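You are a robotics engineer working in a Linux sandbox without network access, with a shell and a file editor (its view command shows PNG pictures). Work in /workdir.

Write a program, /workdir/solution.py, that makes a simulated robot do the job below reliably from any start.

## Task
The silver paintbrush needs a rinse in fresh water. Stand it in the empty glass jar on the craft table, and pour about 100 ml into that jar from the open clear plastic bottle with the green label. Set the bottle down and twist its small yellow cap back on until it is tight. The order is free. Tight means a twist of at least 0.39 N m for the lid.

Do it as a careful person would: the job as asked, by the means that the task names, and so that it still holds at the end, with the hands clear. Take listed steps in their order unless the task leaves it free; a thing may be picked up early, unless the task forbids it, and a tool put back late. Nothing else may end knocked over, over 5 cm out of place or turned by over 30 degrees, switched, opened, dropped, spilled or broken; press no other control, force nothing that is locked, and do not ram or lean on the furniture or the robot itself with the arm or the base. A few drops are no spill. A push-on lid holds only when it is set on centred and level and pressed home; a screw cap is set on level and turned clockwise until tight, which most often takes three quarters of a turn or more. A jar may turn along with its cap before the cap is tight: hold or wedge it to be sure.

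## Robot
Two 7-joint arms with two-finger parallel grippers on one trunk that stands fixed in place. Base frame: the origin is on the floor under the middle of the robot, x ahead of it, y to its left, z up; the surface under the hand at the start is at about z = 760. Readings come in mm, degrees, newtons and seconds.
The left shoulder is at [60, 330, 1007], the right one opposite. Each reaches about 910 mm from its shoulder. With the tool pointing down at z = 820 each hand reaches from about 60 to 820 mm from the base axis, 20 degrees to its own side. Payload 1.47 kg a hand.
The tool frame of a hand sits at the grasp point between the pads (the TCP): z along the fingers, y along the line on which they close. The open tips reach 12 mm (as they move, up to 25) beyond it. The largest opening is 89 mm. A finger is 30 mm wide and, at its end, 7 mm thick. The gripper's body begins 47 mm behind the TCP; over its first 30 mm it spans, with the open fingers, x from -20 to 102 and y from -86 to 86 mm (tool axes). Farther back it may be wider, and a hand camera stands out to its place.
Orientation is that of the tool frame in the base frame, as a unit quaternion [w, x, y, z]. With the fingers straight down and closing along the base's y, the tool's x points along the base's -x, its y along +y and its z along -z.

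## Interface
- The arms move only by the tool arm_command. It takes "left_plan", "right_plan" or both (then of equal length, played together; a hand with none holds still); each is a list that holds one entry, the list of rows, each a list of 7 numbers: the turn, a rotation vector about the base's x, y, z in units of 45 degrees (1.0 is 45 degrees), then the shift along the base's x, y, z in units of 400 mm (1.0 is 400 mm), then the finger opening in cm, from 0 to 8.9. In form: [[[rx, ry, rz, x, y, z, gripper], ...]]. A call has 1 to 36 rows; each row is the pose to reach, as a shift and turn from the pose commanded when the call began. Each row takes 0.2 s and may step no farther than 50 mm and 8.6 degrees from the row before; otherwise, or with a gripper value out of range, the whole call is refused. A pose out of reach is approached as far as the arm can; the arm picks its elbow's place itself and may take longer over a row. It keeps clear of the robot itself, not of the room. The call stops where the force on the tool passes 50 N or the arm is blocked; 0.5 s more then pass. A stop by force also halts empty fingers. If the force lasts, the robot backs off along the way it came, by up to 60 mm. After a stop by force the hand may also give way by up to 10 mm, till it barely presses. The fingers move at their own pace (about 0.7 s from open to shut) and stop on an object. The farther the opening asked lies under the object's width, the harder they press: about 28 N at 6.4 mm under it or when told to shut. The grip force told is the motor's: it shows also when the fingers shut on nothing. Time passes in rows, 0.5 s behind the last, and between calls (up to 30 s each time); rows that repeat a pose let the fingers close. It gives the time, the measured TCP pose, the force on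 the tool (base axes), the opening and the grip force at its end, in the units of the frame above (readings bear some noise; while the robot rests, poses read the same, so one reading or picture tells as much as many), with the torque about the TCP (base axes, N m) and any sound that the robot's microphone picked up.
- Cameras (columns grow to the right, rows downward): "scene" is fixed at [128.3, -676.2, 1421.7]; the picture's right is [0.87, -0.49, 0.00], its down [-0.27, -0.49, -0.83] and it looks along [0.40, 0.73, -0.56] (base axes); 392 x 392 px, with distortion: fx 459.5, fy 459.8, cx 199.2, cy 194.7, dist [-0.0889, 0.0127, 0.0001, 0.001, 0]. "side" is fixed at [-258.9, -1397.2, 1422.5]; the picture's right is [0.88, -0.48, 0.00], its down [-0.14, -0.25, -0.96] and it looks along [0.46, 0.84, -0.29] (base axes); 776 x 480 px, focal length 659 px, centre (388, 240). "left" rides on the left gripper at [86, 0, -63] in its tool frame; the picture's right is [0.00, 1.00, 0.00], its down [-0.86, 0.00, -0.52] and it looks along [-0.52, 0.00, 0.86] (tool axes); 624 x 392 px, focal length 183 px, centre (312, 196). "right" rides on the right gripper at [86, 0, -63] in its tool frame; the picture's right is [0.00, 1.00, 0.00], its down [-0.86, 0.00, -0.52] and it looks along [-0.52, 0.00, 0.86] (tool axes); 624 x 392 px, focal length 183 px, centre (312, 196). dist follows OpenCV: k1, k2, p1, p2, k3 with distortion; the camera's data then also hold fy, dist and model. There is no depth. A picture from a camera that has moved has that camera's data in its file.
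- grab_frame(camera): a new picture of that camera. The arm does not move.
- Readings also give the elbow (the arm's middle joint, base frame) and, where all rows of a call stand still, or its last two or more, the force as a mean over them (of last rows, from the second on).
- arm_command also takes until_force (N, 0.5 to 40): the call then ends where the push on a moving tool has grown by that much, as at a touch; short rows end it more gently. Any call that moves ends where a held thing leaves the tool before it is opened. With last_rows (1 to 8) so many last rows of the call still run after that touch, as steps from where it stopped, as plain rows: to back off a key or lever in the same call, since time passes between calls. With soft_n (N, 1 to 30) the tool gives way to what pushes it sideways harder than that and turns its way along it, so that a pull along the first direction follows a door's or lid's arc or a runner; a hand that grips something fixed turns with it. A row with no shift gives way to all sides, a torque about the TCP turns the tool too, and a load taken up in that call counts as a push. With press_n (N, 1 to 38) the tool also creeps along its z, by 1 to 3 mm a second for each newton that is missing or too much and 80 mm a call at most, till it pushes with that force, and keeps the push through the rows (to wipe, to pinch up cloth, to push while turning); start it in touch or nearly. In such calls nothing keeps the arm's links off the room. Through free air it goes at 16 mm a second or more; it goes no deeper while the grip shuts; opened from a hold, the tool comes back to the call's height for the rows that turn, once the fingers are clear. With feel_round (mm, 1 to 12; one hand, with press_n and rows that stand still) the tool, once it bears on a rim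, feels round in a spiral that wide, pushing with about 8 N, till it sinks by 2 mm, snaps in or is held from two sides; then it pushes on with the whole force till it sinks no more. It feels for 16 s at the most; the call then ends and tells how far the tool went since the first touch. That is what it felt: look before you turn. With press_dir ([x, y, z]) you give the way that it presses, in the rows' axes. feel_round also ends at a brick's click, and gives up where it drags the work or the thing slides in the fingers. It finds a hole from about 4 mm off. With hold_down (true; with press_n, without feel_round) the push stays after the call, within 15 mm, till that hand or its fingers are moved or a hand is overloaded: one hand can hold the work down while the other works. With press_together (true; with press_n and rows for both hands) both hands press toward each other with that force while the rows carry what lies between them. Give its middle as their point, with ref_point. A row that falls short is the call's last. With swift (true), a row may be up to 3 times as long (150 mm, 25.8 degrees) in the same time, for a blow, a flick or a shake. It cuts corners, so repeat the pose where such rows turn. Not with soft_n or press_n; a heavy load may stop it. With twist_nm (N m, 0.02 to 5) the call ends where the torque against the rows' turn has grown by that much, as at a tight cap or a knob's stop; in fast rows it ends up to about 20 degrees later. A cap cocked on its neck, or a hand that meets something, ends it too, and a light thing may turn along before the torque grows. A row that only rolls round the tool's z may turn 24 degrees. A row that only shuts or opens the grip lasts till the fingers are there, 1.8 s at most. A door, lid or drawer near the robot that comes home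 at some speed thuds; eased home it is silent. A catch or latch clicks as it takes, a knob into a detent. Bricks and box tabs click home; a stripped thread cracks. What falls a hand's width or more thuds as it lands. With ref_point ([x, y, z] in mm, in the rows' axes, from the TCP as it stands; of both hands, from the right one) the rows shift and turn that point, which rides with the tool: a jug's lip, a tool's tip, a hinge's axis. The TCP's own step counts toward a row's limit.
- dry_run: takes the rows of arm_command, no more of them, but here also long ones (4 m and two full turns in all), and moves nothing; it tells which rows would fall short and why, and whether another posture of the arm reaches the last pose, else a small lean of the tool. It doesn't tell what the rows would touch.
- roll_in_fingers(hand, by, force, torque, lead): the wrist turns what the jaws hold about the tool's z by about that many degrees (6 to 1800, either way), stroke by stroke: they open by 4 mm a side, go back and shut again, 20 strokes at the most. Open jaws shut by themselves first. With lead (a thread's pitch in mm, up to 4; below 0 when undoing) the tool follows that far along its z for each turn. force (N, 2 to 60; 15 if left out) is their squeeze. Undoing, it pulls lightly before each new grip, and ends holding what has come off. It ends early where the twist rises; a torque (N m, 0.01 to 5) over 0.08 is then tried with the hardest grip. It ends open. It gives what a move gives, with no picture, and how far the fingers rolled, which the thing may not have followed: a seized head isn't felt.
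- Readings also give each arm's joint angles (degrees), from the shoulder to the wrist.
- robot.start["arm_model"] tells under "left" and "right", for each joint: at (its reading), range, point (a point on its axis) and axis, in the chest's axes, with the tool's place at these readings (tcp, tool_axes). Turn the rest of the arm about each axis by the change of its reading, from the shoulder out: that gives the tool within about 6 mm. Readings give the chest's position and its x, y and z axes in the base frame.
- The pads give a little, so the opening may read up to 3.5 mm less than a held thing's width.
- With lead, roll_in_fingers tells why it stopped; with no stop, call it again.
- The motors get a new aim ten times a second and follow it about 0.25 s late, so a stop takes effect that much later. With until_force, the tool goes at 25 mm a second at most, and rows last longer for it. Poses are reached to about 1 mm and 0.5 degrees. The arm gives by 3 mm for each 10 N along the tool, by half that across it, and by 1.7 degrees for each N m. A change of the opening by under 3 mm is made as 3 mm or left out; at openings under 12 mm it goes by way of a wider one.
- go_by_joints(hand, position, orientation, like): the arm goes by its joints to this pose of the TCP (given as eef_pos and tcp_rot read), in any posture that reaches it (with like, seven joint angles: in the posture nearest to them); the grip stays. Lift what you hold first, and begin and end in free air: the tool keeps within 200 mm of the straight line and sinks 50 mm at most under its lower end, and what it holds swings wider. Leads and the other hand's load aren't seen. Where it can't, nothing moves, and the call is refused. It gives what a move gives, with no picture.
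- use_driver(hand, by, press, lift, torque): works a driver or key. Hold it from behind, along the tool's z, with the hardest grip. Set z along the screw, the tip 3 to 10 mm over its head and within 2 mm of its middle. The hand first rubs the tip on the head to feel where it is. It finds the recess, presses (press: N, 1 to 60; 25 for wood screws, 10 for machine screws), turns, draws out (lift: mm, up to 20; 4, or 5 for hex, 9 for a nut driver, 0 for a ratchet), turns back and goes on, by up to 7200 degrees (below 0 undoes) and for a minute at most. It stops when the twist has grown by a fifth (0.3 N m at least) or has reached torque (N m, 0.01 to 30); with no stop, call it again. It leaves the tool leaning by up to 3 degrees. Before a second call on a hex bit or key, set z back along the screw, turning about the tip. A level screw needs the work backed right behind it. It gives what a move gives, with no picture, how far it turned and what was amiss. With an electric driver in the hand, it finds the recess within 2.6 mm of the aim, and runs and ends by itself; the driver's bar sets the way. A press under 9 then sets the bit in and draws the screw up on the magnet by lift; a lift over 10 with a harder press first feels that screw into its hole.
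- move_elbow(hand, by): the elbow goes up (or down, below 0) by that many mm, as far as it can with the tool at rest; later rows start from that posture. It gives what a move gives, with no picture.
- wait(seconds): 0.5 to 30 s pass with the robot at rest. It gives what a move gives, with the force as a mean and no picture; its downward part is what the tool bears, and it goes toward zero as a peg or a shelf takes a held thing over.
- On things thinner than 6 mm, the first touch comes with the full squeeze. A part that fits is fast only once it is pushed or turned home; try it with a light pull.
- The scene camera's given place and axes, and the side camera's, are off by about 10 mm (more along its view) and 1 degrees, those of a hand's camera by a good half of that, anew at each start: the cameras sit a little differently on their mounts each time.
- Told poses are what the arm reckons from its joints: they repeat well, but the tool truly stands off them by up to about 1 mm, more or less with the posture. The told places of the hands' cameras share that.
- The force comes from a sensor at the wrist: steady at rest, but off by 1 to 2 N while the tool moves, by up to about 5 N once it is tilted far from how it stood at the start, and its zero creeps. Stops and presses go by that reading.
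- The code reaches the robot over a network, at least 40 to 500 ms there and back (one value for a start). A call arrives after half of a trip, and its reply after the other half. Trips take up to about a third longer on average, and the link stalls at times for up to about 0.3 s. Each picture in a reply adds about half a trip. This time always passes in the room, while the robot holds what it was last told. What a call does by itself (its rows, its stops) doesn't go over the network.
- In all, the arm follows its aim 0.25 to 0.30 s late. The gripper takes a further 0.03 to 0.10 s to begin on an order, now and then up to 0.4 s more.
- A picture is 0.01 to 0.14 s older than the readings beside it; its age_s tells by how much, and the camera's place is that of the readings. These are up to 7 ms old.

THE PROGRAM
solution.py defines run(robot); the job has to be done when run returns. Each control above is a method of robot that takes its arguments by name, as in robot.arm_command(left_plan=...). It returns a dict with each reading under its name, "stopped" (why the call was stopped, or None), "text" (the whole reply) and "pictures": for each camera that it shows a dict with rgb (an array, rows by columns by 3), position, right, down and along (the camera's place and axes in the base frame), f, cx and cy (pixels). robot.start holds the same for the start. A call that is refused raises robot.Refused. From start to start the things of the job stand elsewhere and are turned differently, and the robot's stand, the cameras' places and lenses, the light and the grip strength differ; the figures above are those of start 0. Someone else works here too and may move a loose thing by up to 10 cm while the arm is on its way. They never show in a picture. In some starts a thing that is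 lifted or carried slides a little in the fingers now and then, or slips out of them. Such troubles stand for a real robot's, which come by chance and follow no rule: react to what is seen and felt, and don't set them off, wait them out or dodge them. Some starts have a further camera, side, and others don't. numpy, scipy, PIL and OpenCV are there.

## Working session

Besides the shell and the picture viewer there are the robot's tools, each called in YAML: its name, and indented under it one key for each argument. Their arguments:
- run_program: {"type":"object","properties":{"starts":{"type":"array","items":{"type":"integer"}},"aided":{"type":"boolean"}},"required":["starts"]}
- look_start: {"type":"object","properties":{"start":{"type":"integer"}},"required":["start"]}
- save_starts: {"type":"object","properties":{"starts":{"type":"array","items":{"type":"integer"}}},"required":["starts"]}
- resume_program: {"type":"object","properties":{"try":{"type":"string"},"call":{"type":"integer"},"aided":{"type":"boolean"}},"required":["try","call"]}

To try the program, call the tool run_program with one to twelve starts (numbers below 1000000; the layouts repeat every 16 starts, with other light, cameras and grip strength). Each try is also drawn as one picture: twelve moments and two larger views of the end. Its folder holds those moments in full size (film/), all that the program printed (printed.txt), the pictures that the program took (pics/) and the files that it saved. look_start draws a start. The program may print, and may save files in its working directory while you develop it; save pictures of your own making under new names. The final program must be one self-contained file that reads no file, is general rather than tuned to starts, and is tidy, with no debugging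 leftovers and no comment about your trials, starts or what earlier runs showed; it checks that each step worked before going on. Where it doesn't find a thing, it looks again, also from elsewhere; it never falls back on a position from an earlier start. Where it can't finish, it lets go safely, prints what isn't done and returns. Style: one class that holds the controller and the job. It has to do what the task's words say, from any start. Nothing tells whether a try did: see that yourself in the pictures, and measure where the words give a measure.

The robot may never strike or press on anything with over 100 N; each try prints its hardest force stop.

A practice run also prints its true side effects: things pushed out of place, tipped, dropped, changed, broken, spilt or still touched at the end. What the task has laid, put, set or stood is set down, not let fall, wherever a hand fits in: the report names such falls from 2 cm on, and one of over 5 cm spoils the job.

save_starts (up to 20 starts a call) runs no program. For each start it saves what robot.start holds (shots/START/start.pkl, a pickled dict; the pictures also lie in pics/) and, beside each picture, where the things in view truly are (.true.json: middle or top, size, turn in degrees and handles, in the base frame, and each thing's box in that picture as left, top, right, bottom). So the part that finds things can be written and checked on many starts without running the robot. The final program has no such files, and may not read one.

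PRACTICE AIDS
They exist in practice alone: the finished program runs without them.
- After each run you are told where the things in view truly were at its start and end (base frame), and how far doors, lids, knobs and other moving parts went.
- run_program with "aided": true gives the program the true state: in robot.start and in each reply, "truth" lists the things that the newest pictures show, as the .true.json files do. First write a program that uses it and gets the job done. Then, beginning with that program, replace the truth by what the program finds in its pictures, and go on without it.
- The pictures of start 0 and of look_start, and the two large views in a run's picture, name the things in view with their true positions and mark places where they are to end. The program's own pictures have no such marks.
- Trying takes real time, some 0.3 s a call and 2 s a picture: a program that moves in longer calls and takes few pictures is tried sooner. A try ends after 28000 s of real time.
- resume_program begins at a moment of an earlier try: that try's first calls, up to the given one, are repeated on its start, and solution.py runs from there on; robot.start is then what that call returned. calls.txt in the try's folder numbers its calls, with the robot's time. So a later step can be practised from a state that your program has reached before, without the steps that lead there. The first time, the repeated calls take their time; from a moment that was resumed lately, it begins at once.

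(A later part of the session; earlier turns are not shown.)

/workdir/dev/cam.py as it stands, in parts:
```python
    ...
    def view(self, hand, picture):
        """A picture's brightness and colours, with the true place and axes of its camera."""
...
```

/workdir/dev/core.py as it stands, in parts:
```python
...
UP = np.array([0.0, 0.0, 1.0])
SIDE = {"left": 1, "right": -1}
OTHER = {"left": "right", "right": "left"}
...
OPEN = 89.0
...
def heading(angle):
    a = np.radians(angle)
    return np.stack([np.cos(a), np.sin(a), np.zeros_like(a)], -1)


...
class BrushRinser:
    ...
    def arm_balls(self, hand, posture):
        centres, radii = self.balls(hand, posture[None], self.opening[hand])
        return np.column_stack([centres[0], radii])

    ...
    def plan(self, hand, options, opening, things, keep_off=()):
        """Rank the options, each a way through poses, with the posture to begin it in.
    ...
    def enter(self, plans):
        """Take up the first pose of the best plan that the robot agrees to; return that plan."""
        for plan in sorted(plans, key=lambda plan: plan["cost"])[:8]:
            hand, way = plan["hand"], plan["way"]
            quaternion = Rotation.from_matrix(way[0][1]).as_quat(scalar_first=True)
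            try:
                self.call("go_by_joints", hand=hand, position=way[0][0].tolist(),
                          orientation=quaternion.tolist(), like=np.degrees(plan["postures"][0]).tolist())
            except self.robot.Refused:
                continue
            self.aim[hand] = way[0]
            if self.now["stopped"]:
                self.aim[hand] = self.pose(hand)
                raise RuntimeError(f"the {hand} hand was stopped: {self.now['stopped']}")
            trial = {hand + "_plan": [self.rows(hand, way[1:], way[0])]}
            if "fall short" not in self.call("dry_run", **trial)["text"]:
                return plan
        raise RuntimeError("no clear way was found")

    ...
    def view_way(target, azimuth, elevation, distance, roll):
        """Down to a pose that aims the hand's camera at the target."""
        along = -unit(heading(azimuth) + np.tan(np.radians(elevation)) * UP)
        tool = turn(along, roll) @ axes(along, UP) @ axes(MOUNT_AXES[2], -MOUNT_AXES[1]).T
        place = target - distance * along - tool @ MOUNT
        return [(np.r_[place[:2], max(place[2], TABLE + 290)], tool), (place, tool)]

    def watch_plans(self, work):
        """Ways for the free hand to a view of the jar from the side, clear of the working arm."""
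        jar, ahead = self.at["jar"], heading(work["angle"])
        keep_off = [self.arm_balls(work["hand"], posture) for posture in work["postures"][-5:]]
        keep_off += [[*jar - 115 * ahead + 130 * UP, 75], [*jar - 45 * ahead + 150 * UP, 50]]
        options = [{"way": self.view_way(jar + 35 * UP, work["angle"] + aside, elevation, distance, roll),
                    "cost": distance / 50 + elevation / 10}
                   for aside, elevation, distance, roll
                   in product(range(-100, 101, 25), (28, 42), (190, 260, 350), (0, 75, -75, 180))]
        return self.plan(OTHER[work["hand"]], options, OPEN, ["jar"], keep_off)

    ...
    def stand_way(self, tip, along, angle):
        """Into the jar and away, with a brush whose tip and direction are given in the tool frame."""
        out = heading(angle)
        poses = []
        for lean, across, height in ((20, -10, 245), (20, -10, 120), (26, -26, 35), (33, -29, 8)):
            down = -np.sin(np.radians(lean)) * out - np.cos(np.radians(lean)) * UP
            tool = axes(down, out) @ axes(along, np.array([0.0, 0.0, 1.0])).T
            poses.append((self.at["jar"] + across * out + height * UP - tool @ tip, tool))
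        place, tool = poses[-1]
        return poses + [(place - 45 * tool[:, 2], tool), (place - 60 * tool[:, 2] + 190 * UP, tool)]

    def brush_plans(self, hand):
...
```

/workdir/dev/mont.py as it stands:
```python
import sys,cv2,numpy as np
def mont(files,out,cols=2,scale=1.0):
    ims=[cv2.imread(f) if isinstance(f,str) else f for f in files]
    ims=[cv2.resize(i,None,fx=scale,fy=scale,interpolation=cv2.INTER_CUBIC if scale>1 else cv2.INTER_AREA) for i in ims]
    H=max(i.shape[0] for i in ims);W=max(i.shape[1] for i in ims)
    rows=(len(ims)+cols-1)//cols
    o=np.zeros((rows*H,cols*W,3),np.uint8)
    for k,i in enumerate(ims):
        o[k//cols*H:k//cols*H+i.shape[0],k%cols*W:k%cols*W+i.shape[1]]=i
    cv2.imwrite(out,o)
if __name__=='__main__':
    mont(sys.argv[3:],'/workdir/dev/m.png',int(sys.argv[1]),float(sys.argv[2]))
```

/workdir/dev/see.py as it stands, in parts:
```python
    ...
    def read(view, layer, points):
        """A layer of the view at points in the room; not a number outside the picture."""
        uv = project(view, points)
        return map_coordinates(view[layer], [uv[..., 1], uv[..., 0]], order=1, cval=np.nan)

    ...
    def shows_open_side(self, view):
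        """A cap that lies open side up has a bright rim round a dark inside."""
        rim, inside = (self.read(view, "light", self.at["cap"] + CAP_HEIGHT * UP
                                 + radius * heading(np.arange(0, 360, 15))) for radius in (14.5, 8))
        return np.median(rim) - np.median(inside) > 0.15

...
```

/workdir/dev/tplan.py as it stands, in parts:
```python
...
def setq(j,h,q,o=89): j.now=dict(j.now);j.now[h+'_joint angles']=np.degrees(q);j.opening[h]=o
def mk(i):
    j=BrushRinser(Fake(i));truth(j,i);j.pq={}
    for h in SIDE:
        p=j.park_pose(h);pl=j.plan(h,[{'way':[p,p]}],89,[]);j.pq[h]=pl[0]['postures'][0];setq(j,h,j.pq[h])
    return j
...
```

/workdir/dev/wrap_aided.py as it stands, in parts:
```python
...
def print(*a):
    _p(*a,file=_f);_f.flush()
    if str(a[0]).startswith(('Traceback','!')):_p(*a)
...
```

```bash
cd /workdir/dev; cat job.py; cat wrap_aided.py; cat tplan.py
```

```text
    # ---------------------------------------------------------------- handling

    def note_exit(self, hand, opening, out=None):
        """Remember how a hand gets clear: it opens, then takes a way out or just backs off and up."""
        self.exits.pop(hand, None)
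        self.exits[hand] = {"opening": opening, "out": out, "carried": []}

    def withdraw(self, hand):
        """Put back what the hand still carries, let go and park."""
        way = self.exits.pop(hand)
        if way["carried"]:
            hold, *onward = way["carried"]
            self.move(hand, onward[::-1], step=25, swing=5)
            self.touch(hand, hold[0] - 10 * UP, 4)
        self.grip(hand, way["opening"])
        height = max(290, self.aim[hand][0][2] - TABLE + 100)
        self.move(hand, way["out"] or self.from_above(*self.aim[hand], height)[1::-1], step=20)
        self.park(hand)
        self.grip(hand, OPEN)

    def take(self, name, plans, opening, widths, eye=None):
        """Grip a thing, looking at it twice on the way there; return the plan that was followed."""
        plan = self.enter(plans)
        hand = plan["hand"]
        way = [self.aim[hand]]
        self.note_exit(hand, opening, way[::-1])
        self.confirm(eye or hand, name)
        self.grip(hand, opening)
        for pose in plan["approach"]()[1:-1]:
            self.go(hand, [pose], step=35)
            way.append(pose)
            self.note_exit(hand, opening, way[::-1])
        self.confirm(eye or hand, name)
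        hold = plan["approach"]()[-1]
        self.move(hand, [hold], step=5, until_force=6)
        if np.linalg.norm(self.aim[hand][0] - hold[0]) > 5:
            raise RuntimeError(f"the fingers did not get round the {name}")
        if not widths[0] < self.grip(hand, 0) < widths[1]:
            raise RuntimeError(f"the fingers missed the {name}")
        return plan

    def check_hold(self, hand, name):
        if self.width(hand) < {"bottle": 20, "cap": 27, "brush": 3}[name]:
            self.note_exit(hand, self.exits[hand]["opening"])
            self.unsure.add(name)
            raise RuntimeError(f"the {name} has slipped out")

    def carry(self, hand, name, poses, step=30):
        """Move a gripped thing, remembering the way back."""
        for pose in poses:
            self.exits[hand]["carried"].append(self.aim[hand])
            try:
                self.go(hand, [pose], step=step, swing=6)
            finally:
                self.check_hold(hand, name)

    def watch_jar(self, work):
        """Bring the free hand's camera beside the jar; return that hand and its view."""
        hand = OTHER[work["hand"]]
        above, post = self.enter(self.watch_plans(work))["way"]
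        self.note_exit(hand, OPEN, [above])
        self.confirm(hand, "jar")
        self.go(hand, [post], step=30)
        return hand, self.confirm(hand, "jar")

    # ---------------------------------------------------------------- the water

    def dose(self, hand, watcher, pose_at):
        """Tip the bottle little by little while the other hand's camera watches the level."""
        before, already = self.confirm(watcher, "jar"), self.poured
        tilt, readings, forces = POUR_READY, [(self.now["t"], already)], []

        def gauge():
            view = self.look(watcher)
            place, fits = self.best_place(self.match_jar, [view], self.at["jar"], 12, 4)
            if fits[0] < 0.25 or np.linalg.norm(place - self.at["jar"]) > 8:
                self.unsure.add("jar")
                raise RuntimeError("the jar has moved")
            forces.append(self.now[hand + "_wrist_force"][2])
            weighed = ML_PER_NEWTON * (np.mean(forces[-3:]) - np.mean(forces[:6]))
            added = self.water_added(view, before, already)
            if added or weighed > 70:
                self.poured = already + (added or weighed)
            readings.append((self.now["t"], self.poured))
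            since, earlier = readings[-3:][0]
            return max(self.poured - earlier, 0) / max(self.now["t"] - since, 1)

        rate = 0
        try:
            while self.poured < 0.9 * DOSE:
                while self.poured + 1.2 * rate < DOSE:
                    if tilt > 104:
                        raise LookupError("no more water comes out of the bottle")
                    flowing = self.poured > already + 10
                    tilt += 0.7 * (rate < 4) if flowing else 3 if tilt < 72 else 1.5
                    self.go(hand, [pose_at(tilt)] * (2 if flowing else 7))
                    rate = gauge()
                self.go(hand, [pose_at(tilt - 10)] * 12, swing=5)
                gauge()
                tilt, rate = tilt - 1.5, 0
        finally:
            self.move(hand, [pose_at(max(tilt - 10, POUR_READY)), pose_at(POUR_READY)], step=15, swing=5)

    def pour(self):
        self.find("bottle", "jar")
        plan = self.take("bottle", self.pour_plans(), OPEN, (55, 65))
        hand, pose_at = plan["hand"], partial(self.pour_pose, plan["angle"])

        def bring(poses):
            self.carry(hand, "bottle", poses, step=22)
            if self.bottle_has_slid(hand):
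                raise RuntimeError("the bottle has slid in the fingers")

        bring([self.shifted(hand, 140 * UP)])
        bring([pose_at(0)])
        watcher, _ = self.watch_jar(plan)
        bring([pose_at(tilt) for tilt in (0, 12, 25, 37, 45, POUR_READY)])
        self.dose(hand, watcher, pose_at)

    # ---------------------------------------------------------------- the cap

    def fetch_cap(self, goal, hands):
        """Pick the cap up and hold it with its underside at the goal."""
        plan = self.take("cap", self.cap_plans(goal, hands), 50, (28, 35))
        hand = plan["hand"]
        hold, tool = self.aim[hand]
        self.carry(hand, "cap", [(hold + 20 * UP, tool), *plan["way"][3:]], step=45)
        return plan

    def make_room_for_cap(self):
        """Move the cap to where a hand has room to tip it over."""
        here, costs = self.at["cap"], []
        spots = [np.array([x, y, TABLE]) for x in (300, 360, 420) for y in range(-240, 301, 60)]
        for spot in spots:
            self.at["cap"] = spot
            costs.append(self.least_cost(self.flip_plans()) + np.linalg.norm(spot - here) / 100)
        self.at["cap"] = here
        spot = spots[np.argmin(costs)]
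        in_the_way = any(np.linalg.norm(np.cross(self.at[name] - here, unit(spot - here))) < 110
                         and 0 < (self.at[name] - here) @ (spot - here) for name in SOLIDS)
        plan = self.fetch_cap(spot + (240 if in_the_way else 30) * UP, SIDE)
        hand = plan["hand"]
        self.carry(hand, "cap", [self.cap_grip(spot + 20 * UP, plan["angle"], plan["lean"])])
        self.touch(hand, self.aim[hand][0] - 35 * UP, 3)
        self.note_exit(hand, 50)
        self.at["cap"] = spot

    def tip_cap(self):
        """Turn the cap closed side up: a quarter turn onto its edge, a new grip and another."""
        plans = self.flip_plans()
        if self.least_cost(plans) > 4 + self.variety:
            return self.make_room_for_cap()
        plan = self.take("cap", plans, 50, (28, 35))
        hand, angle = plan["hand"], plan["angle"]
        self.note_exit(hand, 50)
        self.unsure.add("cap")
        for upright in (False, True):
            poses = self.quarter_turn(angle, upright)
            if upright:
                near, hold = self.from_above(*poses[0], 0)[1:]
                self.go(hand, [self.shifted(hand, 35 * UP)], step=10)
                self.go(hand, [(near[0] + 10 * UP, near[1])], step=15, swing=6)
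                self.move(hand, [near, hold], step=4, until_force=4)
                self.grip(hand, 0)
                self.check_hold(hand, "cap")
            self.move(hand, poses[1:-1], step=15, swing=6)
            self.move(hand, poses[-1:], step=2, swing=2, until_force=3)
            self.check_hold(hand, "cap")
            self.grip(hand, 50)

    def seat_cap(self, plan):
        """Set the cap on the neck. It is on once it sits well below its height on the lip."""
        hand = plan["hand"]
        self.confirm(hand, "bottle")
        place, tool = self.over_neck(plan["angle"], plan["lean"], 8)
        heights = []
        for spot in (place + 5 * heading(plan["angle"]), place):
            self.carry(hand, "cap", [(np.r_[self.aim[hand][0][:2], spot[2]], tool), (spot, tool)], step=10)
            self.move(hand, [(spot - 30 * UP, tool)], step=1.5, until_force=3)
            self.check_hold(hand, "cap")
            heights.append(self.pose(hand)[0][2])
        if heights[0] - heights[1] < 4.5:
            rows = {hand + "_plan": [self.rows(hand, [self.aim[hand]] * 3, self.aim[hand])]}
            self.call("arm_command", **rows, press_n=9, feel_round=5, press_dir=[0, 0, -1])
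            self.aim[hand] = self.pose(hand)
        if not 4.5 <= heights[0] - self.pose(hand)[0][2] < 12:
            self.exits[hand]["carried"].append((place, tool))
            raise RuntimeError("the cap did not sink onto the neck")
        self.capped = True
        self.note_exit(hand, 50)
        self.grip(hand, 50)
        self.go(hand, self.from_above(*self.aim[hand], 340)[1::-1], step=20)

    def tighten(self, hand):
        plan = self.enter(self.twist_plans(hand))
        self.note_exit(hand, 50, plan["way"][:1])
        self.confirm(hand, "bottle")
        self.grip(hand, 50)
        self.go(hand, plan["approach"]()[1:2], step=25)
        self.confirm(hand, "bottle")
        hold = plan["approach"]()[2]
        self.note_exit(hand, 50)
        self.move(hand, [hold], step=5, until_force=4)
        if np.linalg.norm(self.aim[hand][0] - hold[0]) > 3:
            raise RuntimeError("the fingers did not get round the cap")
        reply = self.call("roll_in_fingers", hand=hand, by=720, force=20, torque=TIGHT, lead=3)
        self.aim[hand], self.opening[hand] = self.pose(hand), self.width(hand)
        if "torque asked for" not in (reply["stopped"] or "") or self.width(hand) < 42:
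            raise RuntimeError(f"the cap did not come tight: {reply['stopped']}")

    def close_bottle(self):
        self.find("bottle", "jar")
        while not self.capped:
            self.find("cap")
            if not self.cap_flipped:
                break
            self.tip_cap()
            self.withdraw_all()
        twists = [plan for hand in SIDE for plan in self.twist_plans(hand)[:1]
                  if self.hold_plans(OTHER[hand], plan)]
        if self.capped:
            plan = self.enter(twists)
            self.note_exit(plan["hand"], OPEN, plan["way"][:1])
        else:
            plan = self.fetch_cap(self.at["bottle"] + (LIP_HEIGHT + 40) * UP, [twist["hand"] for twist in twists])
        hand = plan["hand"]
        twist = next(twist for twist in twists if twist["hand"] == hand)
        self.take("bottle", self.hold_plans(OTHER[hand], twist), OPEN, (55, 65), eye=hand)
        if not self.capped:
            self.seat_cap(plan)
        self.tighten(hand)

    # ---------------------------------------------------------------- the brush

    def stand_brush(self):
        self.unsure.add("brush")
        self.find("brush", "jar")
        plan = self.take("brush", self.brush_plans("left") + self.brush_plans("right"), 30, (3, 14))
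        hand = plan["hand"]
        way = partial(self.stand_way, *self.brush_in(self.aim[hand]), plan["angle"])
        self.carry(hand, "brush", self.exits[hand]["out"] + way()[:1], step=35)
        watcher, before = self.watch_jar(plan)
        self.carry(hand, "brush", way()[1:2], step=25)
        self.confirm(watcher, "jar")
        over, inside, down, *out = way()[1:]
        self.carry(hand, "brush", [over])
        self.exits[hand]["carried"].append(over)
        self.move(hand, [inside, down], step=4, swing=2, until_force=3)
        self.check_hold(hand, "brush")
        if np.linalg.norm(self.aim[hand][0] - down[0]) > 30:
            raise RuntimeError("the brush did not go into the jar")
        self.note_exit(hand, 30, out)
        self.withdraw(hand)
        if not self.brush_stands(self.confirm(watcher, "jar"), before):
            raise RuntimeError("the brush is not seen in the jar")

    # ---------------------------------------------------------------- the job

    def withdraw_all(self):
        for hand in list(self.exits)[::-1]:
            try:
                self.withdraw(hand)
            except (RuntimeError, self.robot.Refused) as trouble:
                print(f"The {hand} hand could not be parked: {trouble}")

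    def attempt(self, step):
        """Try a step again and again, by other ways each time; return what kept it from working."""
        for count in range(ATTEMPTS):
            self.variety = 0.4 * min(count, 4)
            try:
                return step()
            except LookupError as lack:
                return str(lack)
            except (RuntimeError, self.robot.Refused) as setback:
                trouble = str(setback)
            finally:
                self.withdraw_all()
        return trouble

    def run(self):
        views = []
        for hand in SIDE:
            picture = self.robot.start["pictures"][hand]
            self.calibrate(hand, picture)
            views.append(self.view(hand, picture))
        for name in ("jar", "bottle", "cap"):
            self.locate(name, views, False)
        for hand in SIDE:
            self.note_exit(hand, OPEN, [self.aim[hand]])
        self.withdraw_all()
        for step, goal in ((self.pour, "pouring 100 ml into the jar"),
                           (self.close_bottle, "screwing the cap on"),
                           (self.stand_brush, "standing the brush in the jar")):
            trouble = self.attempt(step)
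            if trouble:
                print(f"Not done: {goal} ({trouble}).")


def run(robot):
    BrushRinser(robot).run()


import pickle, traceback, time
_f=open('out.txt','w');_p=print
def print(*a):
    _p(*a,file=_f);_f.flush()
    if str(a[0]).startswith(('Traceback','!')):_p(*a)
np.set_printoptions(precision=1,suppress=True,linewidth=200)
NAMES={'rinsing jar':'jar','water bottle':'bottle','lid':'cap','round paintbrush':'brush'}
class Dev(BrushRinser):
    def __init__(s,robot):
        super().__init__(robot);s.log=[];s.T={};s.note(robot.start,'start');s.n=0
        for c in SIDE: s.calibrate(c,robot.start['pictures'][c]);s.keep(c,robot.start['pictures'][c],'start',robot.start)
    def keep(s,c,pic,tag,r):
        s.log.append(dict(cam=c,tag=tag,now={k:v for k,v in s.now.items() if k not in('pictures','text','arm_model','truth')},pic=dict(pic),truth=dict(s.T),seen=r.get('truth')))
    def note(s,r,tag):
        for o in r.get('truth') or []:
            if o['name'] in NAMES:
                k=NAMES[o['name']];p=s.T.get(k)
                if p is None or np.abs(np.subtract(p['centre'],o['centre'])).max()>1.5 or abs(p.get('tilt',0)-o.get('tilt',0))>1.5:
                    print('      T',k,o['centre'],'yaw',o.get('yaw'),'tilt',o.get('tilt'))
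                s.T[k]=o
    def call(s,control,**a):
        try:r=super().call(control,**a)
        except s.robot.Refused as e:
            print('REFUSED',control,e);raise
        s.n+=1
        hs=[h for h in SIDE if h+'_plan' in a or a.get('hand')==h]
        if control=='dry_run':print(s.n,control,r['text'][:150])
        elif hs:
            h=hs[0];print(s.n,control[:3],h[0],r['t'],r[h+'_eef_pos'],'F',r[h+'_wrist_force'],'w',r[h+'_gripper_width'],(r['stopped'] or '')[:90],
                [x for x in r['text'].split('\n') if not x.startswith(('left','right','t:','chest','stopped in','truth'))] or '', (np.array(r[h+'_joint angles']),np.array(a['like'])) if control=='go_by_joints' else '')
        s.note(r,control);return r
    def look(s,hand,tag):
        r=s.call('grab_frame',camera=hand);s.keep(hand,r['pictures'][hand],tag,r);print('   LOOK',len(s.log)-1,hand,tag);return s.view(hand,r['pictures'][hand])
    def truth(s,k):
        o=s.T[k]
        if k!='brush':return np.r_[o['centre'][:2],760.]
        t=np.arcsin(np.clip((o['foot_top_z'][1]-o['foot_top_z'][0]-5)/213,0,1)) if o['centre'][2]>770 else 0;d=heading(o['yaw'])*np.cos(t)+UP*np.sin(t)
        return (np.array(o['centre'])-106.5*d,d)
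    def survey(s):
        for k in NAMES.values():s.at[k]=s.truth(k)
        s.lie()
        for h in SIDE:s.park(h)
        for h in SIDE:s.look(h,'park')
    def look_again(s,hand,k):
        s.look(hand,'again '+k)
        old=s.at[k];s.at[k]=s.truth(k)
        d=np.linalg.norm(np.subtract(old,s.at[k]))
        if k=='cap' and s.lie():d=99
        if d>3:print('MOVED',k,d)
        return d
    def water_in_jar(s,v):
        z=np.arange(7,55,0.25)[:,None,None]*UP;c=s.at['jar'];d=v['place']-c;a=np.degrees(np.arctan2(d[1],d[0]))
        g=gaussian_filter(v['light'],0.8);near=c+39.5*heading(a+np.arange(-55,56,3.))+z;far=near-2*(near-c)*[1,1,0]
        f=lambda P:sample(g,project(v,P))
        sc=np.clip(f(near-1.5*UP)-f(near+1.2*UP),-.1,.1).mean(1)+0.5*np.clip(f(far+2*UP)-f(far-0.3*UP),-.1,.1).mean(1)
        print('   level',z[sc.argmax(),0,2],sc.max())
        return 5.03*(z[sc.argmax(),0,2]-5) if sc.max()>0.04 else 0.
    def lie(s):
        old=getattr(s,'cap_lie',None);t=s.T['cap']['tilt'];s.cap_lie='top up' if t<40 else 'top down' if t>140 else 'on edge';s.cap_axis=0
        return old!=s.cap_lie
    def search(s,k):
        for h in SIDE:s.look(h,'search '+k)
        s.at[k]=s.truth(k);s.lie()
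    def bottle_sits_well(s,h):
        s.look(h,'bottle in hand');s.look(OTHER[h],'bottle in other hand');p,R=s.pose(h);d=R.T@(np.array(s.T['bottle']['centre'])-p);print('INHAND',d)
        return d[0]>24-15
def run(robot):
    j=Dev(robot)
    try:j.run()
    except Exception:print(traceback.format_exc())
    pickle.dump(j.log,open('log.pkl','wb'))
import sys,pickle,json,glob,time,numpy as np
exec(''.join(open(f'/workdir/dev/{n}.py').read() for n in ('core','cam','see','job')))
np.set_printoptions(precision=0,suppress=True,linewidth=200)
class Fake:
    def __init__(s,i): s.start=pickle.load(open(f'/workdir/shots/{i}/start.pkl','rb'))
def truth(j,i):
    T={}
    for f in glob.glob(f'/workdir/shots/{i}/pics/*.true.json'):
        for o in json.load(open(f))['things']:T[o['name']]=o
    j.at={k:np.r_[T[n]['centre'][:2],760.] for k,n in (('jar','rinsing jar'),('bottle','water bottle'),('cap','lid')) if n in T}
    b=T['round paintbrush'];t=np.radians(9);d=heading(b['yaw'])*np.cos(t)+UP*np.sin(t)
    j.at['brush']=np.array(b['centre'])-106.5*d+2*UP;j.brush_along=d
def setq(j,h,q,o=89): j.now=dict(j.now);j.now[h+'_joint angles']=np.degrees(q);j.opening[h]=o
def mk(i):
    j=BrushRinser(Fake(i));truth(j,i);j.pq={}
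    for h in SIDE:
        p=j.park_pose(h);pl=j.plan(h,[{'way':[p,p]}],89,[]);j.pq[h]=pl[0]['postures'][0];setq(j,h,j.pq[h])
    return j
def reset(j):
    for h in SIDE:setq(j,h,j.pq[h])
best=lambda P:min(P,key=lambda p:p['cost']) if P else None
def sh(P,*keys):
    p=best(P);return f"{p['hand'][0]}{len(P)}/{p['cost']:.1f}{[p[k] for k in keys] or ''}" if p else 'NONE'
def whole(j):
    out=[];P=j.pour_plans();out+=['POUR',sh(P)]
    if P:p=best(P);setq(j,p['hand'],p['postures'][4],0);W=j.watch_plans(p);out+=['W',sh(W)]
    reset(j);tw=[plan for hand in SIDE for plan in j.twist_plans(hand)[:1] if j.hold_plans(OTHER[hand], plan)]
    C=j.cap_plans(j.at['bottle']+253*UP,[t['hand'] for t in tw]);out+=['| CAP',len(tw),sh(C,'lean')]
    if C:
        c=best(C);h=c['hand'];setq(j,h,c['postures'][-1],0);H=j.hold_plans(OTHER[h],[t for t in tw if t['hand']==h][0]);out+=['HOLD',sh(H)]
        if H:setq(j,OTHER[h],H[0]['postures'][-1],0);j.opening[h]=50;out+=['TW',sh(j.twist_plans(h))]
    reset(j);B=j.brush_plans('left')+j.brush_plans('right');out+=['| BRUSH',sh(B)]
    if B:b=best(B);setq(j,b['hand'],b['postures'][6],0);out+=['W',sh(j.watch_plans(b))]
    reset(j);return out
if __name__=='__main__':
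    for i in range(int(sys.argv[1]),16,2):
        t=time.time();j=mk(i);print(i,*whole(j),round(time.time()-t),flush=True)
```

```bash
cd /workdir/dev; cat > t3.py <<'E'
exec(open('tplan.py').read().split("if __name__")[0])
for i in (3,4,5,13,14):
    j=mk(i);B=sorted(j.brush_plans('left')+j.brush_plans('right'),key=lambda p:p['cost']);b=B[0]
    print(i,j.at['jar'],j.at['bottle'],b['hand'],b['angle'],round(b['cost'],1))
    setq(j,b['hand'],b['postures'][6],0)
    jar, ahead = j.at["jar"], heading(b["angle"]);work=b
    keep_off = [j.arm_balls(work["hand"], posture) for posture in work["postures"][-5:]]
    keep_off += [[*jar - 115 * ahead + 130 * UP, 75], [*jar - 45 * ahead + 150 * UP, 50]]
    t=time.time()
    options = [{"way": j.view_way(jar + 35 * UP, aside, elevation, distance, roll),"k":(aside,elevation,distance,roll),"cost": distance / 50 + elevation / 10}
                   for aside, elevation, distance, roll in product(range(0, 360, 30), (28, 42,55), (190, 260, 350,450), (0, 75, -75, 180))]
    W=j.plan(OTHER[work["hand"]], options, OPEN, ["jar"], keep_off)
    print(round(time.time()-t),[(w['k'],round(w['cost'],1)) for w in W[:8]])
E
python t3.py
```

```text
3 [ 400. -385.  760.] [ 221. -104.  760.] right 240 1.1
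6 [((90, 28, 450, 0), np.float64(13.1)), ((90, 28, 450, 0), np.float64(13.4)), ((90, 28, 450, -75), np.float64(14.1)), ((90, 28, 450, 0), np.float64(16.2))]
4 [ 306. -317.  760.] [379. -12. 760.] right 260 1.2
6 [((30, 28, 350, -75), np.float64(12.2)), ((60, 28, 450, 0), np.float64(12.6)), ((120, 28, 450, 180), np.float64(12.6)), ((120, 28, 450, 180), np.float64(13.1)), ((120, 28, 450, 180), np.float64(13.8)), ((90, 28, 450, 0), np.float64(14.2)), ((90, 28, 450, 0), np.float64(14.7)), ((90, 28, 450, 0), np.float64(14.7))]
5 [ 357. -420.  760.] [231.  78. 760.] right 220 1.1
6 [((90, 28, 450, 75), np.float64(12.5)), ((60, 28, 450, 0), np.float64(12.8)), ((60, 28, 450, -75), np.float64(13.1)), ((90, 28, 450, 0), np.float64(13.1)), ((120, 28, 450, 75), np.float64(13.3)), ((120, 28, 450, 75), np.float64(13.3)), ((60, 28, 450, 0), np.float64(13.5)), ((60, 28, 450, -75), np.float64(13.6))]
13 [ 334. -322.  760.] [298. -31. 760.] right 260 1.2
6 [((60, 28, 450, 0), np.float64(12.6)), ((120, 28, 450, 180), np.float64(12.6)), ((30, 28, 350, -75), np.float64(12.8)), ((90, 28, 450, 0), np.float64(13.1)), ((120, 28, 450, 180), np.float64(13.2)), ((90, 28, 450, 0), np.float64(13.4)), ((120, 28, 450, 180), np.float64(13.7)), ((30, 42, 350, -75), np.float64(14.3))]
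14 [ 320. -340.  760.] [328.   3. 760.] right 220 1.2
6 [((60, 28, 450, 0), np.float64(12.6)), ((60, 28, 450, -75), np.float64(12.9)), ((60, 28, 450, -75), np.float64(13.0)), ((60, 28, 450, -75), np.float64(13.1)), ((60, 28, 450, -75), np.float64(13.1)), ((90, 28, 450, 180), np.float64(13.3)), ((90, 28, 450, 0), np.float64(13.4)), ((90, 28, 450, 180), np.float64(13.4))]
```

```bash
cd /workdir/dev; python - <<'E'
s=open('core.py').read()
s=s.replace("""        out = heading(angle)
        poses = []
        for lean, across, height""","""        out = -heading(angle)
        poses = []
        for lean, across, height""")
s=s.replace("(28, 42), (190, 260, 350), (0, 75, -75, 180))]","(28, 42), (190, 260, 350, 450), (0, 75, -75, 180))]")
open('core.py','w').write(s)
E
(python tplan.py 0 > a0.txt & python tplan.py 1 > a1.txt; wait); cat a0.txt a1.txt | sort -n
```

```text
0 POUR r259/2.7 W l428/8.3 | CAP 2 r1625/0.8[0] HOLD l31/0.8 TW r94/0.6 | BRUSH r1773/1.2 W l182/8.7 19
1 POUR r241/2.7 W l455/8.4 | CAP 2 r1490/0.9[0] HOLD l26/0.8 TW r76/0.6 | BRUSH r1091/1.3 W l13/10.9 16
2 POUR r166/3.0 W l336/8.6 | CAP 2 l856/2.6[0] HOLD r6/0.9 TW l71/0.4 | BRUSH r2007/1.0 W l157/8.8 18
3 POUR r192/3.1 W l326/8.6 | CAP 2 l1816/0.8[0] HOLD r12/0.9 TW l72/0.5 | BRUSH r1915/1.1 W l4/12.7 18
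4 POUR r252/2.6 W l351/8.5 | CAP 2 l602/4.3[12] HOLD r15/0.8 TW l92/0.6 | BRUSH r1141/1.2 W l33/12.2 15
5 POUR r88/3.3 W l296/8.8 | CAP 2 l1578/0.8[0] HOLD r19/0.9 TW l77/0.4 | BRUSH r1578/1.1 W l17/12.5 17
6 POUR r192/2.6 W l302/8.6 | CAP 2 l1284/1.6[0] HOLD r16/0.8 TW l75/0.5 | BRUSH r1600/1.2 W l95/10.4 17
7 POUR r237/2.7 W l454/8.3 | CAP 2 l1387/0.8[0] HOLD r8/0.8 TW l86/0.7 | BRUSH r1168/1.3 W l35/9.3 15
8 POUR r160/3.2 W l376/8.7 | CAP 1 l794/0.9[0] HOLD r22/0.9 TW l77/0.6 | BRUSH r1853/1.1 W l41/12.4 17
9 POUR l277/2.9 W r313/8.6 | CAP 2 r1235/0.9[0] HOLD l24/1.2 TW r59/0.7 | BRUSH l127/3.5 W r159/8.8 14
10 POUR r207/2.7 W l376/8.6 | CAP 2 l1561/0.6[0] HOLD r11/0.9 TW l90/0.5 | BRUSH r1976/1.2 W l40/12.5 19
11 POUR r267/2.7 W l352/8.4 | CAP 1 r479/1.2[0] HOLD l12/1.0 TW r76/0.5 | BRUSH r801/2.2 W l88/8.7 13
12 POUR r152/3.1 W l385/8.7 | CAP 2 r1221/1.0[0] HOLD l22/0.9 TW r64/0.6 | BRUSH r783/2.3 W l191/9.0 15
13 POUR r196/2.5 W l381/8.5 | CAP 2 l1629/0.7[0] HOLD r13/0.9 TW l92/0.5 | BRUSH r1165/1.2 W l39/12.6 15
14 POUR r250/2.6 W l337/8.6 | CAP 2 l309/5.4[24] HOLD r17/0.8 TW l81/0.7 | BRUSH r1742/1.2 W l35/12.6 16
15 POUR l269/2.7 W r445/8.3 | CAP 2 r575/1.7[0] HOLD l9/0.9 TW r77/0.5 | BRUSH l603/2.5 W r181/8.6 14
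```

```bash
cd /workdir/dev; cat off.py sv.py; ls ../runs; ls ../runs/014* | head -30; grep -rh "roll_in" -A3 ../runs/01*/*/out.txt 2>/dev/null | head -5;  grep -rh " rol " ../runs/*/out.txt ../runs/*/*/out.txt 2>/dev/null | cut -c1-400 | tail -30
```

```text
import pickle,glob,json,os,numpy as np,cv2,time
from mont import mont
src=''.join(open(f'/workdir/dev/{n}.py').read() for n in ('core','cam','see') if os.path.exists(f'/workdir/dev/{n}.py'))
exec(compile(src,'src','exec'))
np.set_printoptions(precision=2,suppress=True,linewidth=200)
NAMES={'rinsing jar':'jar','water bottle':'bottle','lid':'cap','round paintbrush':'brush'}
_st=pickle.load(open('/workdir/shots/0/start.pkl','rb'))
class Fake:
    def __init__(s,start): s.start=start
def cached(j,key,pics):
    f='/workdir/dev/cal/'+key+'.npy';os.makedirs('/workdir/dev/cal',exist_ok=True)
    if os.path.exists(f): j.mount_error=dict(zip(SIDE,np.load(f)))
    else:
        for h in SIDE:j.calibrate(h,pics[h])
        np.save(f,[j.mount_error[h] for h in SIDE])
def from_run(run):
    L=pickle.load(open(f'/workdir/runs/{run}/log.pkl','rb'))
    st=dict(L[0]['now'],arm_model=_st['arm_model'],pictures={l['cam']:l['pic'] for l in L[:2]})
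    j=BrushRinser(Fake(st));cached(j,run,st['pictures']);return j,L
def from_shot(i):
    st=pickle.load(open(f'/workdir/shots/{i}/start.pkl','rb'));j=BrushRinser(Fake(st));cached(j,f'shot{i}',st['pictures'])
    T={}
    for f in glob.glob(f'/workdir/shots/{i}/pics/*.true.json'):
        for o in json.load(open(f))['things']:
            if o['name'] in NAMES:T[NAMES[o['name']]]=o
    return j,[dict(cam=h,tag='start',now=st,pic=st['pictures'][h],truth=T) for h in SIDE]
def V(j,l):
    j.now=l['now'];v=j.view(l['cam'],l['pic']);v['rgb']=l['pic']['rgb'];return v
def tp(l,k): return np.r_[l['truth'][k]['centre'][:2],760.]
def plane(v,o,u,w,ur,wr,s,im=None):
    U,W=np.meshgrid(np.arange(ur[0],ur[1],1/s),np.arange(wr[0],wr[1],1/s))
    m=project(v,np.asarray(o)+U[...,None]*np.asarray(u)+W[...,None]*np.asarray(w)).astype(np.float32)
    return cv2.remap(np.ascontiguousarray(v['rgb'][...,::-1]) if im is None else im,m[...,0],m[...,1],cv2.INTER_CUBIC)
def ring(c,r,z,n=72): return c+r*heading(np.arange(n)*360/n)+z*UP
def crop(v,pts,size=300,draw=(),pad=1.25,im=None):
    u=project(v,pts).reshape(-1,2);c=(u.min(0)+u.max(0))/2;h=max(np.ptp(u,axis=0).max()/2*pad,10);s=size/2/h
    M=np.array([[s,0,size/2-s*c[0]],[0,s,size/2-s*c[1]]])
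    o=cv2.warpAffine(np.ascontiguousarray(v['rgb'][...,::-1]) if im is None else im,M,(size,size),flags=cv2.INTER_CUBIC)
    for d in draw:
        for p in project(v,d).reshape(-1,2)@M[:,:2].T+M[:,2]:
            if np.abs(p).max()<5000:cv2.circle(o,(int(p[0]*16),int(p[1]*16)),12,(0,0,255),-1,16,4)
    return o
RUNS=[r for r in sorted(os.path.basename(os.path.dirname(f)) for f in glob.glob('/workdir/runs/*/log.pkl')) if r[:3]>='008']
from off import *
import sys
# sv.py cols scale run:idx[:name:layer] ...
ims=[];sc=float(sys.argv[2])
for a in sys.argv[3:]:
    run,i,*r=a.split(':');j,L=from_run(run);l=L[int(i)];v=V(j,l)
    if r:
        n=r[0];c=tp(l,n);R,H={'cap':(16,13),'jar':(42,100),'bottle':(32,213),'neck':(16,222)}[n] if n!='neck' else (16,222)
        lo=0
        if n=='cap':lo=l['truth']['cap']['centre'][2]-766.5
        if len(r)>2:R,lo,H=16,197,22
        P=j.outline(v,c[None],R,lo,lo+H)[0]
        ims.append(crop(v,P,int(260*sc),[P],1.8))
        if len(r)>1:
            g={'gold':v['gold'],'yellow':v['yellow']*.7+.2,'green':v['green']*2.5+.4,'light':(v['light']-3.5)/2}[r[1]]
            ims.append(crop(v,P,int(260*sc),[],1.8,cv2.cvtColor(np.clip(g*255,0,255).astype(np.uint8),8)))
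    else:
        im=cv2.resize(np.ascontiguousarray(v['rgb'][...,::-1]),None,fx=sc,fy=sc,interpolation=cv2.INTER_AREA);cv2.putText(im,f"{a} {l['tag']}",(4,14),0,0.5,(0,0,255),1);ims.append(im)
mont(ims,'m.png',int(sys.argv[1]),1)
002_start0
003_start0
004_start0
005_start0
007_start0
008_start0
008_start1
008_start2
008_start3
008_start4
008_start5
008_start6
008_start7
009_start0
009_start1
009_start10
009_start11
009_start12
009_start13
009_start14
009_start15
009_start16
009_start17
009_start8
009_start9
010_start17
010_start2
010_start3
011_start0
011_start1
011_start12
011_start17
011_start5
011_start7
012_start0
012_start12
012_start5
012_start9
013_start4
013_start5
014_start4
014_start5
../runs/014_start4:
calls.txt
film
film.png
log.pkl
out.txt
pics
printed.txt
solution.py

../runs/014_start5:
calls.txt
film
film.png
log.pkl
out.txt
pics
printed.txt
solution.py
157 rol l 245.4 [331.9, 219.4, 990.2] F [-0.6, 0.2, -0.4] w 47.2 the twist at the wrist rose to the torque asked for ['fingers rolled: 261.0', 'strokes: 3', 'stopped: the twist at the wrist rose to the torque asked for'] 
157 rol r 262.7 [220.2, -105.3, 990.9] F [0.4, -0.3, -0.6] w 47.6 the twist at the wrist rose to the torque asked for ['head pan, tilt: [-28.8, 56.5]', 'fingers rolled: 253.0', 'strokes: 4', 'stopped: the twist at the wrist rose to the torque asked for'] 
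149 rol r 211.8 [412.0, -35.2, 990.3] F [-0.2, -0.3, -0.4] w 47.6 the twist at the wrist rose to the torque asked for ['fingers rolled: 242.0', 'strokes: 4', 'stopped: the twist at the wrist rose to the torque asked for'] 
143 rol r 222.2 [514.0, -48.2, 990.5] F [-0.2, 0.3, 0.1] w 47.2 the twist at the wrist rose to the torque asked for ['fingers rolled: 212.0', 'strokes: 3', 'stopped: the twist at the wrist rose to the torque asked for'] 
129 rol r 205.3 [230.1, 77.2, 990.8] F [-0.1, 0.9, 0.0] w 47.1 the twist at the wrist rose to the torque asked for ['head pan, tilt: [-21.7, 58.8]', 'fingers rolled: 252.0', 'strokes: 3', 'stopped: the twist at the wrist rose to the torque asked for'] 
157 rol l 318.9 [554.6, -26.3, 991.3] F [0.0, 0.0, 0.3] w 47.7 the twist at the wrist rose to the torque asked for ['fingers rolled: 256.0', 'strokes: 4', 'stopped: the twist at the wrist rose to the torque asked for'] 
65 rol r 165.6 [378.0, -11.2, 993.8] F [-0.3, 0.7, -0.1] w 37.9 the twist at the wrist rose to the torque asked for ['fingers rolled: 561.0', 'strokes: 8', 'stopped: the twist at the wrist rose to the torque asked for'] 
59 rol r 111.0 [231.1, 76.9, 994.9] F [-0.1, 0.5, -0.2] w 36.5 it turns too hard, or the strokes slip, at about 0.45 N m ['head pan, tilt: [-21.7, 58.8]', 'fingers rolled: 311.0', 'strokes: 4', 'stopped: it turns too hard, or the strokes slip, at about 0.45 N m'] 
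```

```bash
cd /workdir/dev; df -h /workdir | tail -1; du -sh ../runs; cat > wrap_log.py <<'E'


import pickle, traceback, time
_f=open('out.txt','w');_p=print
def say(*a):
    _p(*a,file=_f);_f.flush()
def print(*a):
    say(*a);_p(*a)
np.set_printoptions(precision=1,suppress=True,linewidth=200)
NAMES={'rinsing jar':'jar','water bottle':'bottle','lid':'cap','round paintbrush':'brush'}
class Dev(BrushRinser):
    def __init__(s,robot):
        super().__init__(robot);s.log=[];s.T={};s.note(robot.start);s.n=0
        for c in SIDE: s.keep(c,robot.start['pictures'][c],'start',robot.start)
    def keep(s,c,pic,tag,r):
        s.log.append(dict(cam=c,tag=tag,now={k:v for k,v in s.now.items() if k not in('pictures','text','arm_model','truth')},pic=dict(pic),truth=dict(s.T),seen=r.get('truth'),at=dict(s.at)))
    def note(s,r):
        for o in r.get('truth') or []:
            if o['name'] in NAMES:
                k=NAMES[o['name']];p=s.T.get(k)
                if p is None or np.abs(np.subtract(p['centre'],o['centre'])).max()>1.5 or abs(p.get('tilt',0)-o.get('tilt',0))>1.5:
                    say('      T',k,o['centre'],'yaw',o.get('yaw'),'tilt',o.get('tilt'))
                s.T[k]=o
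    def call(s,control,**a):
        try:r=super().call(control,**a)
        except s.robot.Refused as e:
            say('REFUSED',control,e);raise
        s.n+=1
        hs=[h for h in SIDE if h+'_plan' in a or a.get('hand')==h]
        if control=='dry_run':
            if 'fall short' in r['text']:say(s.n,control,r['text'][:150])
        elif hs:
            h=hs[0];say(s.n,control[:3],h[0],r['t'],r[h+'_eef_pos'],'F',r[h+'_wrist_force'],'w',r[h+'_gripper_width'],(r['stopped'] or '')[:90],
                [x for x in r['text'].split('\n') if not x.startswith(('left','right','t:','chest','stopped','truth','head pan'))] or '')
        s.note(r);return r
    def look(s,hand):
        r=s.call('grab_frame',camera=hand);tag=traceback.extract_stack()[-2].name+'<'+traceback.extract_stack()[-3].name
        s.keep(hand,r['pictures'][hand],tag,r);say('   LOOK',len(s.log)-1,hand,tag);return s.view(hand,r['pictures'][hand])
    def best_place(s,match,*a):
        p,f=super().best_place(match,*a);k=match.__name__[6:];t=s.T.get({'capped':'bottle'}.get(k,k))
        say('     fit',k,p[:2],np.round(f*100),'err',p[:2]-t['centre'][:2] if t else '');return p,f
    def best_brush(s,*a):
        r=super().best_brush(*a);say('     fit brush',r[0],r[1]*100,r[2]*100);return r
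    def water_added(s,*a):
        r=super().water_added(*a);say('     water',round(r,1));return r
    def shows_open_side(s,*a):
        r=super().shows_open_side(*a);say('     open side',r);return r
    def attempt(s,step):
        def logged():
            say('== STEP',step.__name__,s.now['t'])
            try:return step()
            except (RuntimeError,LookupError,s.robot.Refused) as e:
                print('!',step.__name__,s.n,s.now['t'],e,[f.name for f in traceback.extract_tb(e.__traceback__)][2:]);raise
        return super().attempt(logged)
def run(robot):
    j=Dev(robot)
    try:j.run()
    except Exception:print(traceback.format_exc())
    print('poured',round(j.poured),'t',j.now['t'],'calls',j.n,'looks',len(j.log))
    pickle.dump(j.log,open('log.pkl','wb'))
E
cat > mk.sh <<'E'
#!/bin/bash
cd /workdir/dev
if [ "$1" = final ]; then cat core.py cam.py see.py job.py > ../solution.py; else cat core.py cam.py see.py job.py ${1:-wrap_log.py} > ../solution.py; fi
python -m py_compile ../solution.py && wc -l ../solution.py
E
chmod +x mk.sh; ./mk.sh
```

```text
/dev/vda        252G  2.9G   79G   4% /
1.3G	../runs
1173 ../solution.py
```

run_program:
  starts: [0,5]
  aided: true

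```text
start 0: the program ran to its end; ended at 1656 s after 757 calls; force stops 14, the hardest at 75 N; side effects: round brush was dropped, not set down; picture: runs/015_start0/film.png
truly, at the start (base frame, mm): round paintbrush middle [626.0, -52.0, 777.0], turned 90.0 degrees; rinse jar top [324.0, -156.0, 765.0], turned -31.0 degrees; water bottle middle [421.0, -47.0, 866.0], turned -77.0 degrees; rinsing jar middle [324.0, -156.0, 810.0], turned -31.0 degrees; lid middle [350.0, 70.0, 766.0], turned -90.0 degrees
truly, at the end (base frame, mm): round paintbrush middle [383.0, -142.0, 765.0], turned 133.0 degrees; rinse jar top [323.0, -156.0, 765.0], turned -30.0 degrees; water bottle middle [420.0, -48.0, 866.0], turned -61.0 degrees; rinsing jar middle [323.0, -156.0, 810.0], turned -30.0 degrees; sponge middle [515.0, 420.0, 776.0]; lid middle [420.0, -48.0, 970.0], turned 13.0 degrees; happy birthday stamp middle [525.0, -520.0, 774.0], turned -86.0 degrees
stop); the commanded pose is now the measured one ['watch_jar', 'go']
! stand_brush 439 897.5 the left hand was stopped: stopped in row 5 (left hand): the force on the tool passed its limit at 53 N (the readings are from after the stop); the commanded pose is now the measured one ['watch_jar', 'go']
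! stand_brush 475 985.0 the left hand was stopped: stopped in row 5 (left hand): the force on the tool passed its limit at 54 N (the readings are from after the stop); the commanded pose is now the measured one ['watch_jar', 'go']
! stand_brush 510 1076.9 the left hand was stopped: stopped in row 5 (left hand): the force on the tool passed its limit at 53 N (the readings are from after the stop); the commanded pose is now the measured one ['watch_jar', 'go']
! stand_brush 546 1163.0 the left hand was stopped: stopped in row 5 (left hand): the force on the tool passed its limit at 59 N (the readings are from after the stop); the commanded pose is now the measured one ['watch_jar', 'go']
! stand_brush 581 1250.7 the left hand was stopped: stopped in row 5 (left hand): the force on the tool passed its limit at 54 N (the readings are from after the stop); the commanded pose is now the measured one ['watch_jar', 'go']
! stand_brush 616 1335.2 the left hand was stopped: stopped in row 7 (left hand): the force on the tool passed its limit at 55 N (the readings are from after the stop); the commanded pose is now the measured one ['watch_jar', 'go']
! stand_brush 651 1418.4 the left hand was stopped: stopped in row 5 (left hand): the force on the tool passed its limit at 55 N (the readings are from after the stop); the commanded pose is now the measured one ['watch_jar', 'go']
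! stand_brush 682 1481.9 the brush has slipped out ['carry', 'check_hold']
! stand_brush 709 1535.8 the left hand was stopped: stopped in row 5 (left hand): the force on the tool passed its limit at 58 N (the readings are from after the stop); the commanded pose is now the measured one ['watch_jar', 'go']
! stand_brush 744 1618.5 the left hand was stopped: stopped in row 5 (left hand): the force on the tool passed its limit at 68 N (the readings are from after the stop); the commanded pose is now the measured one ['watch_jar', 'go']
Not done: standing the brush in the jar (the left hand was stopped: stopped in row 5 (left hand): the force on the tool passed its limit at 68 N (the readings are from after the stop); the commanded pose is now the measured one).
poured 94 t 1655.5 calls 757 looks 113

start 5: the program ran to its end; ended at 327 s after 176 calls; force stops 0; side effects: none; picture: runs/015_start5/film.png
truly, at the start (base frame, mm): round paintbrush middle [626.0, -52.0, 777.0], turned 90.0 degrees; rinse jar top [357.0, -420.0, 765.0], turned -53.0 degrees; water bottle middle [231.0, 78.0, 866.0], turned -74.0 degrees; rinsing jar middle [357.0, -420.0, 810.0], turned -53.0 degrees; lid middle [350.0, 70.0, 766.0], turned -90.0 degrees; rust paint pan middle [544.0, 180.0, 774.0], turned -60.0 degrees; sepia paint pan middle [571.0, 133.0, 774.0], turned -60.0 degrees; ochre paint pan middle [517.0, 228.0, 773.0], turned -60.0 degrees; black paint pan middle [598.0, 85.0, 774.0], turned -60.0 degrees
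truly, at the end (base frame, mm): round paintbrush middle [352.0, -447.0, 851.0], turned 78.0 degrees; rinse jar top [357.0, -424.0, 765.0], turned -52.0 degrees; water bottle middle [229.0, 78.0, 866.0], turned -75.0 degrees; rinsing jar middle [357.0, -424.0, 810.0], turned -52.0 degrees; lid middle [229.0, 78.0, 970.0], turned 0.0 degrees; sponge middle [515.0, 420.0, 776.0]; happy birthday stamp middle [525.0, -520.0, 774.0], turned -86.0 degrees
poured 101 t 327.0 calls 176 looks 45
```

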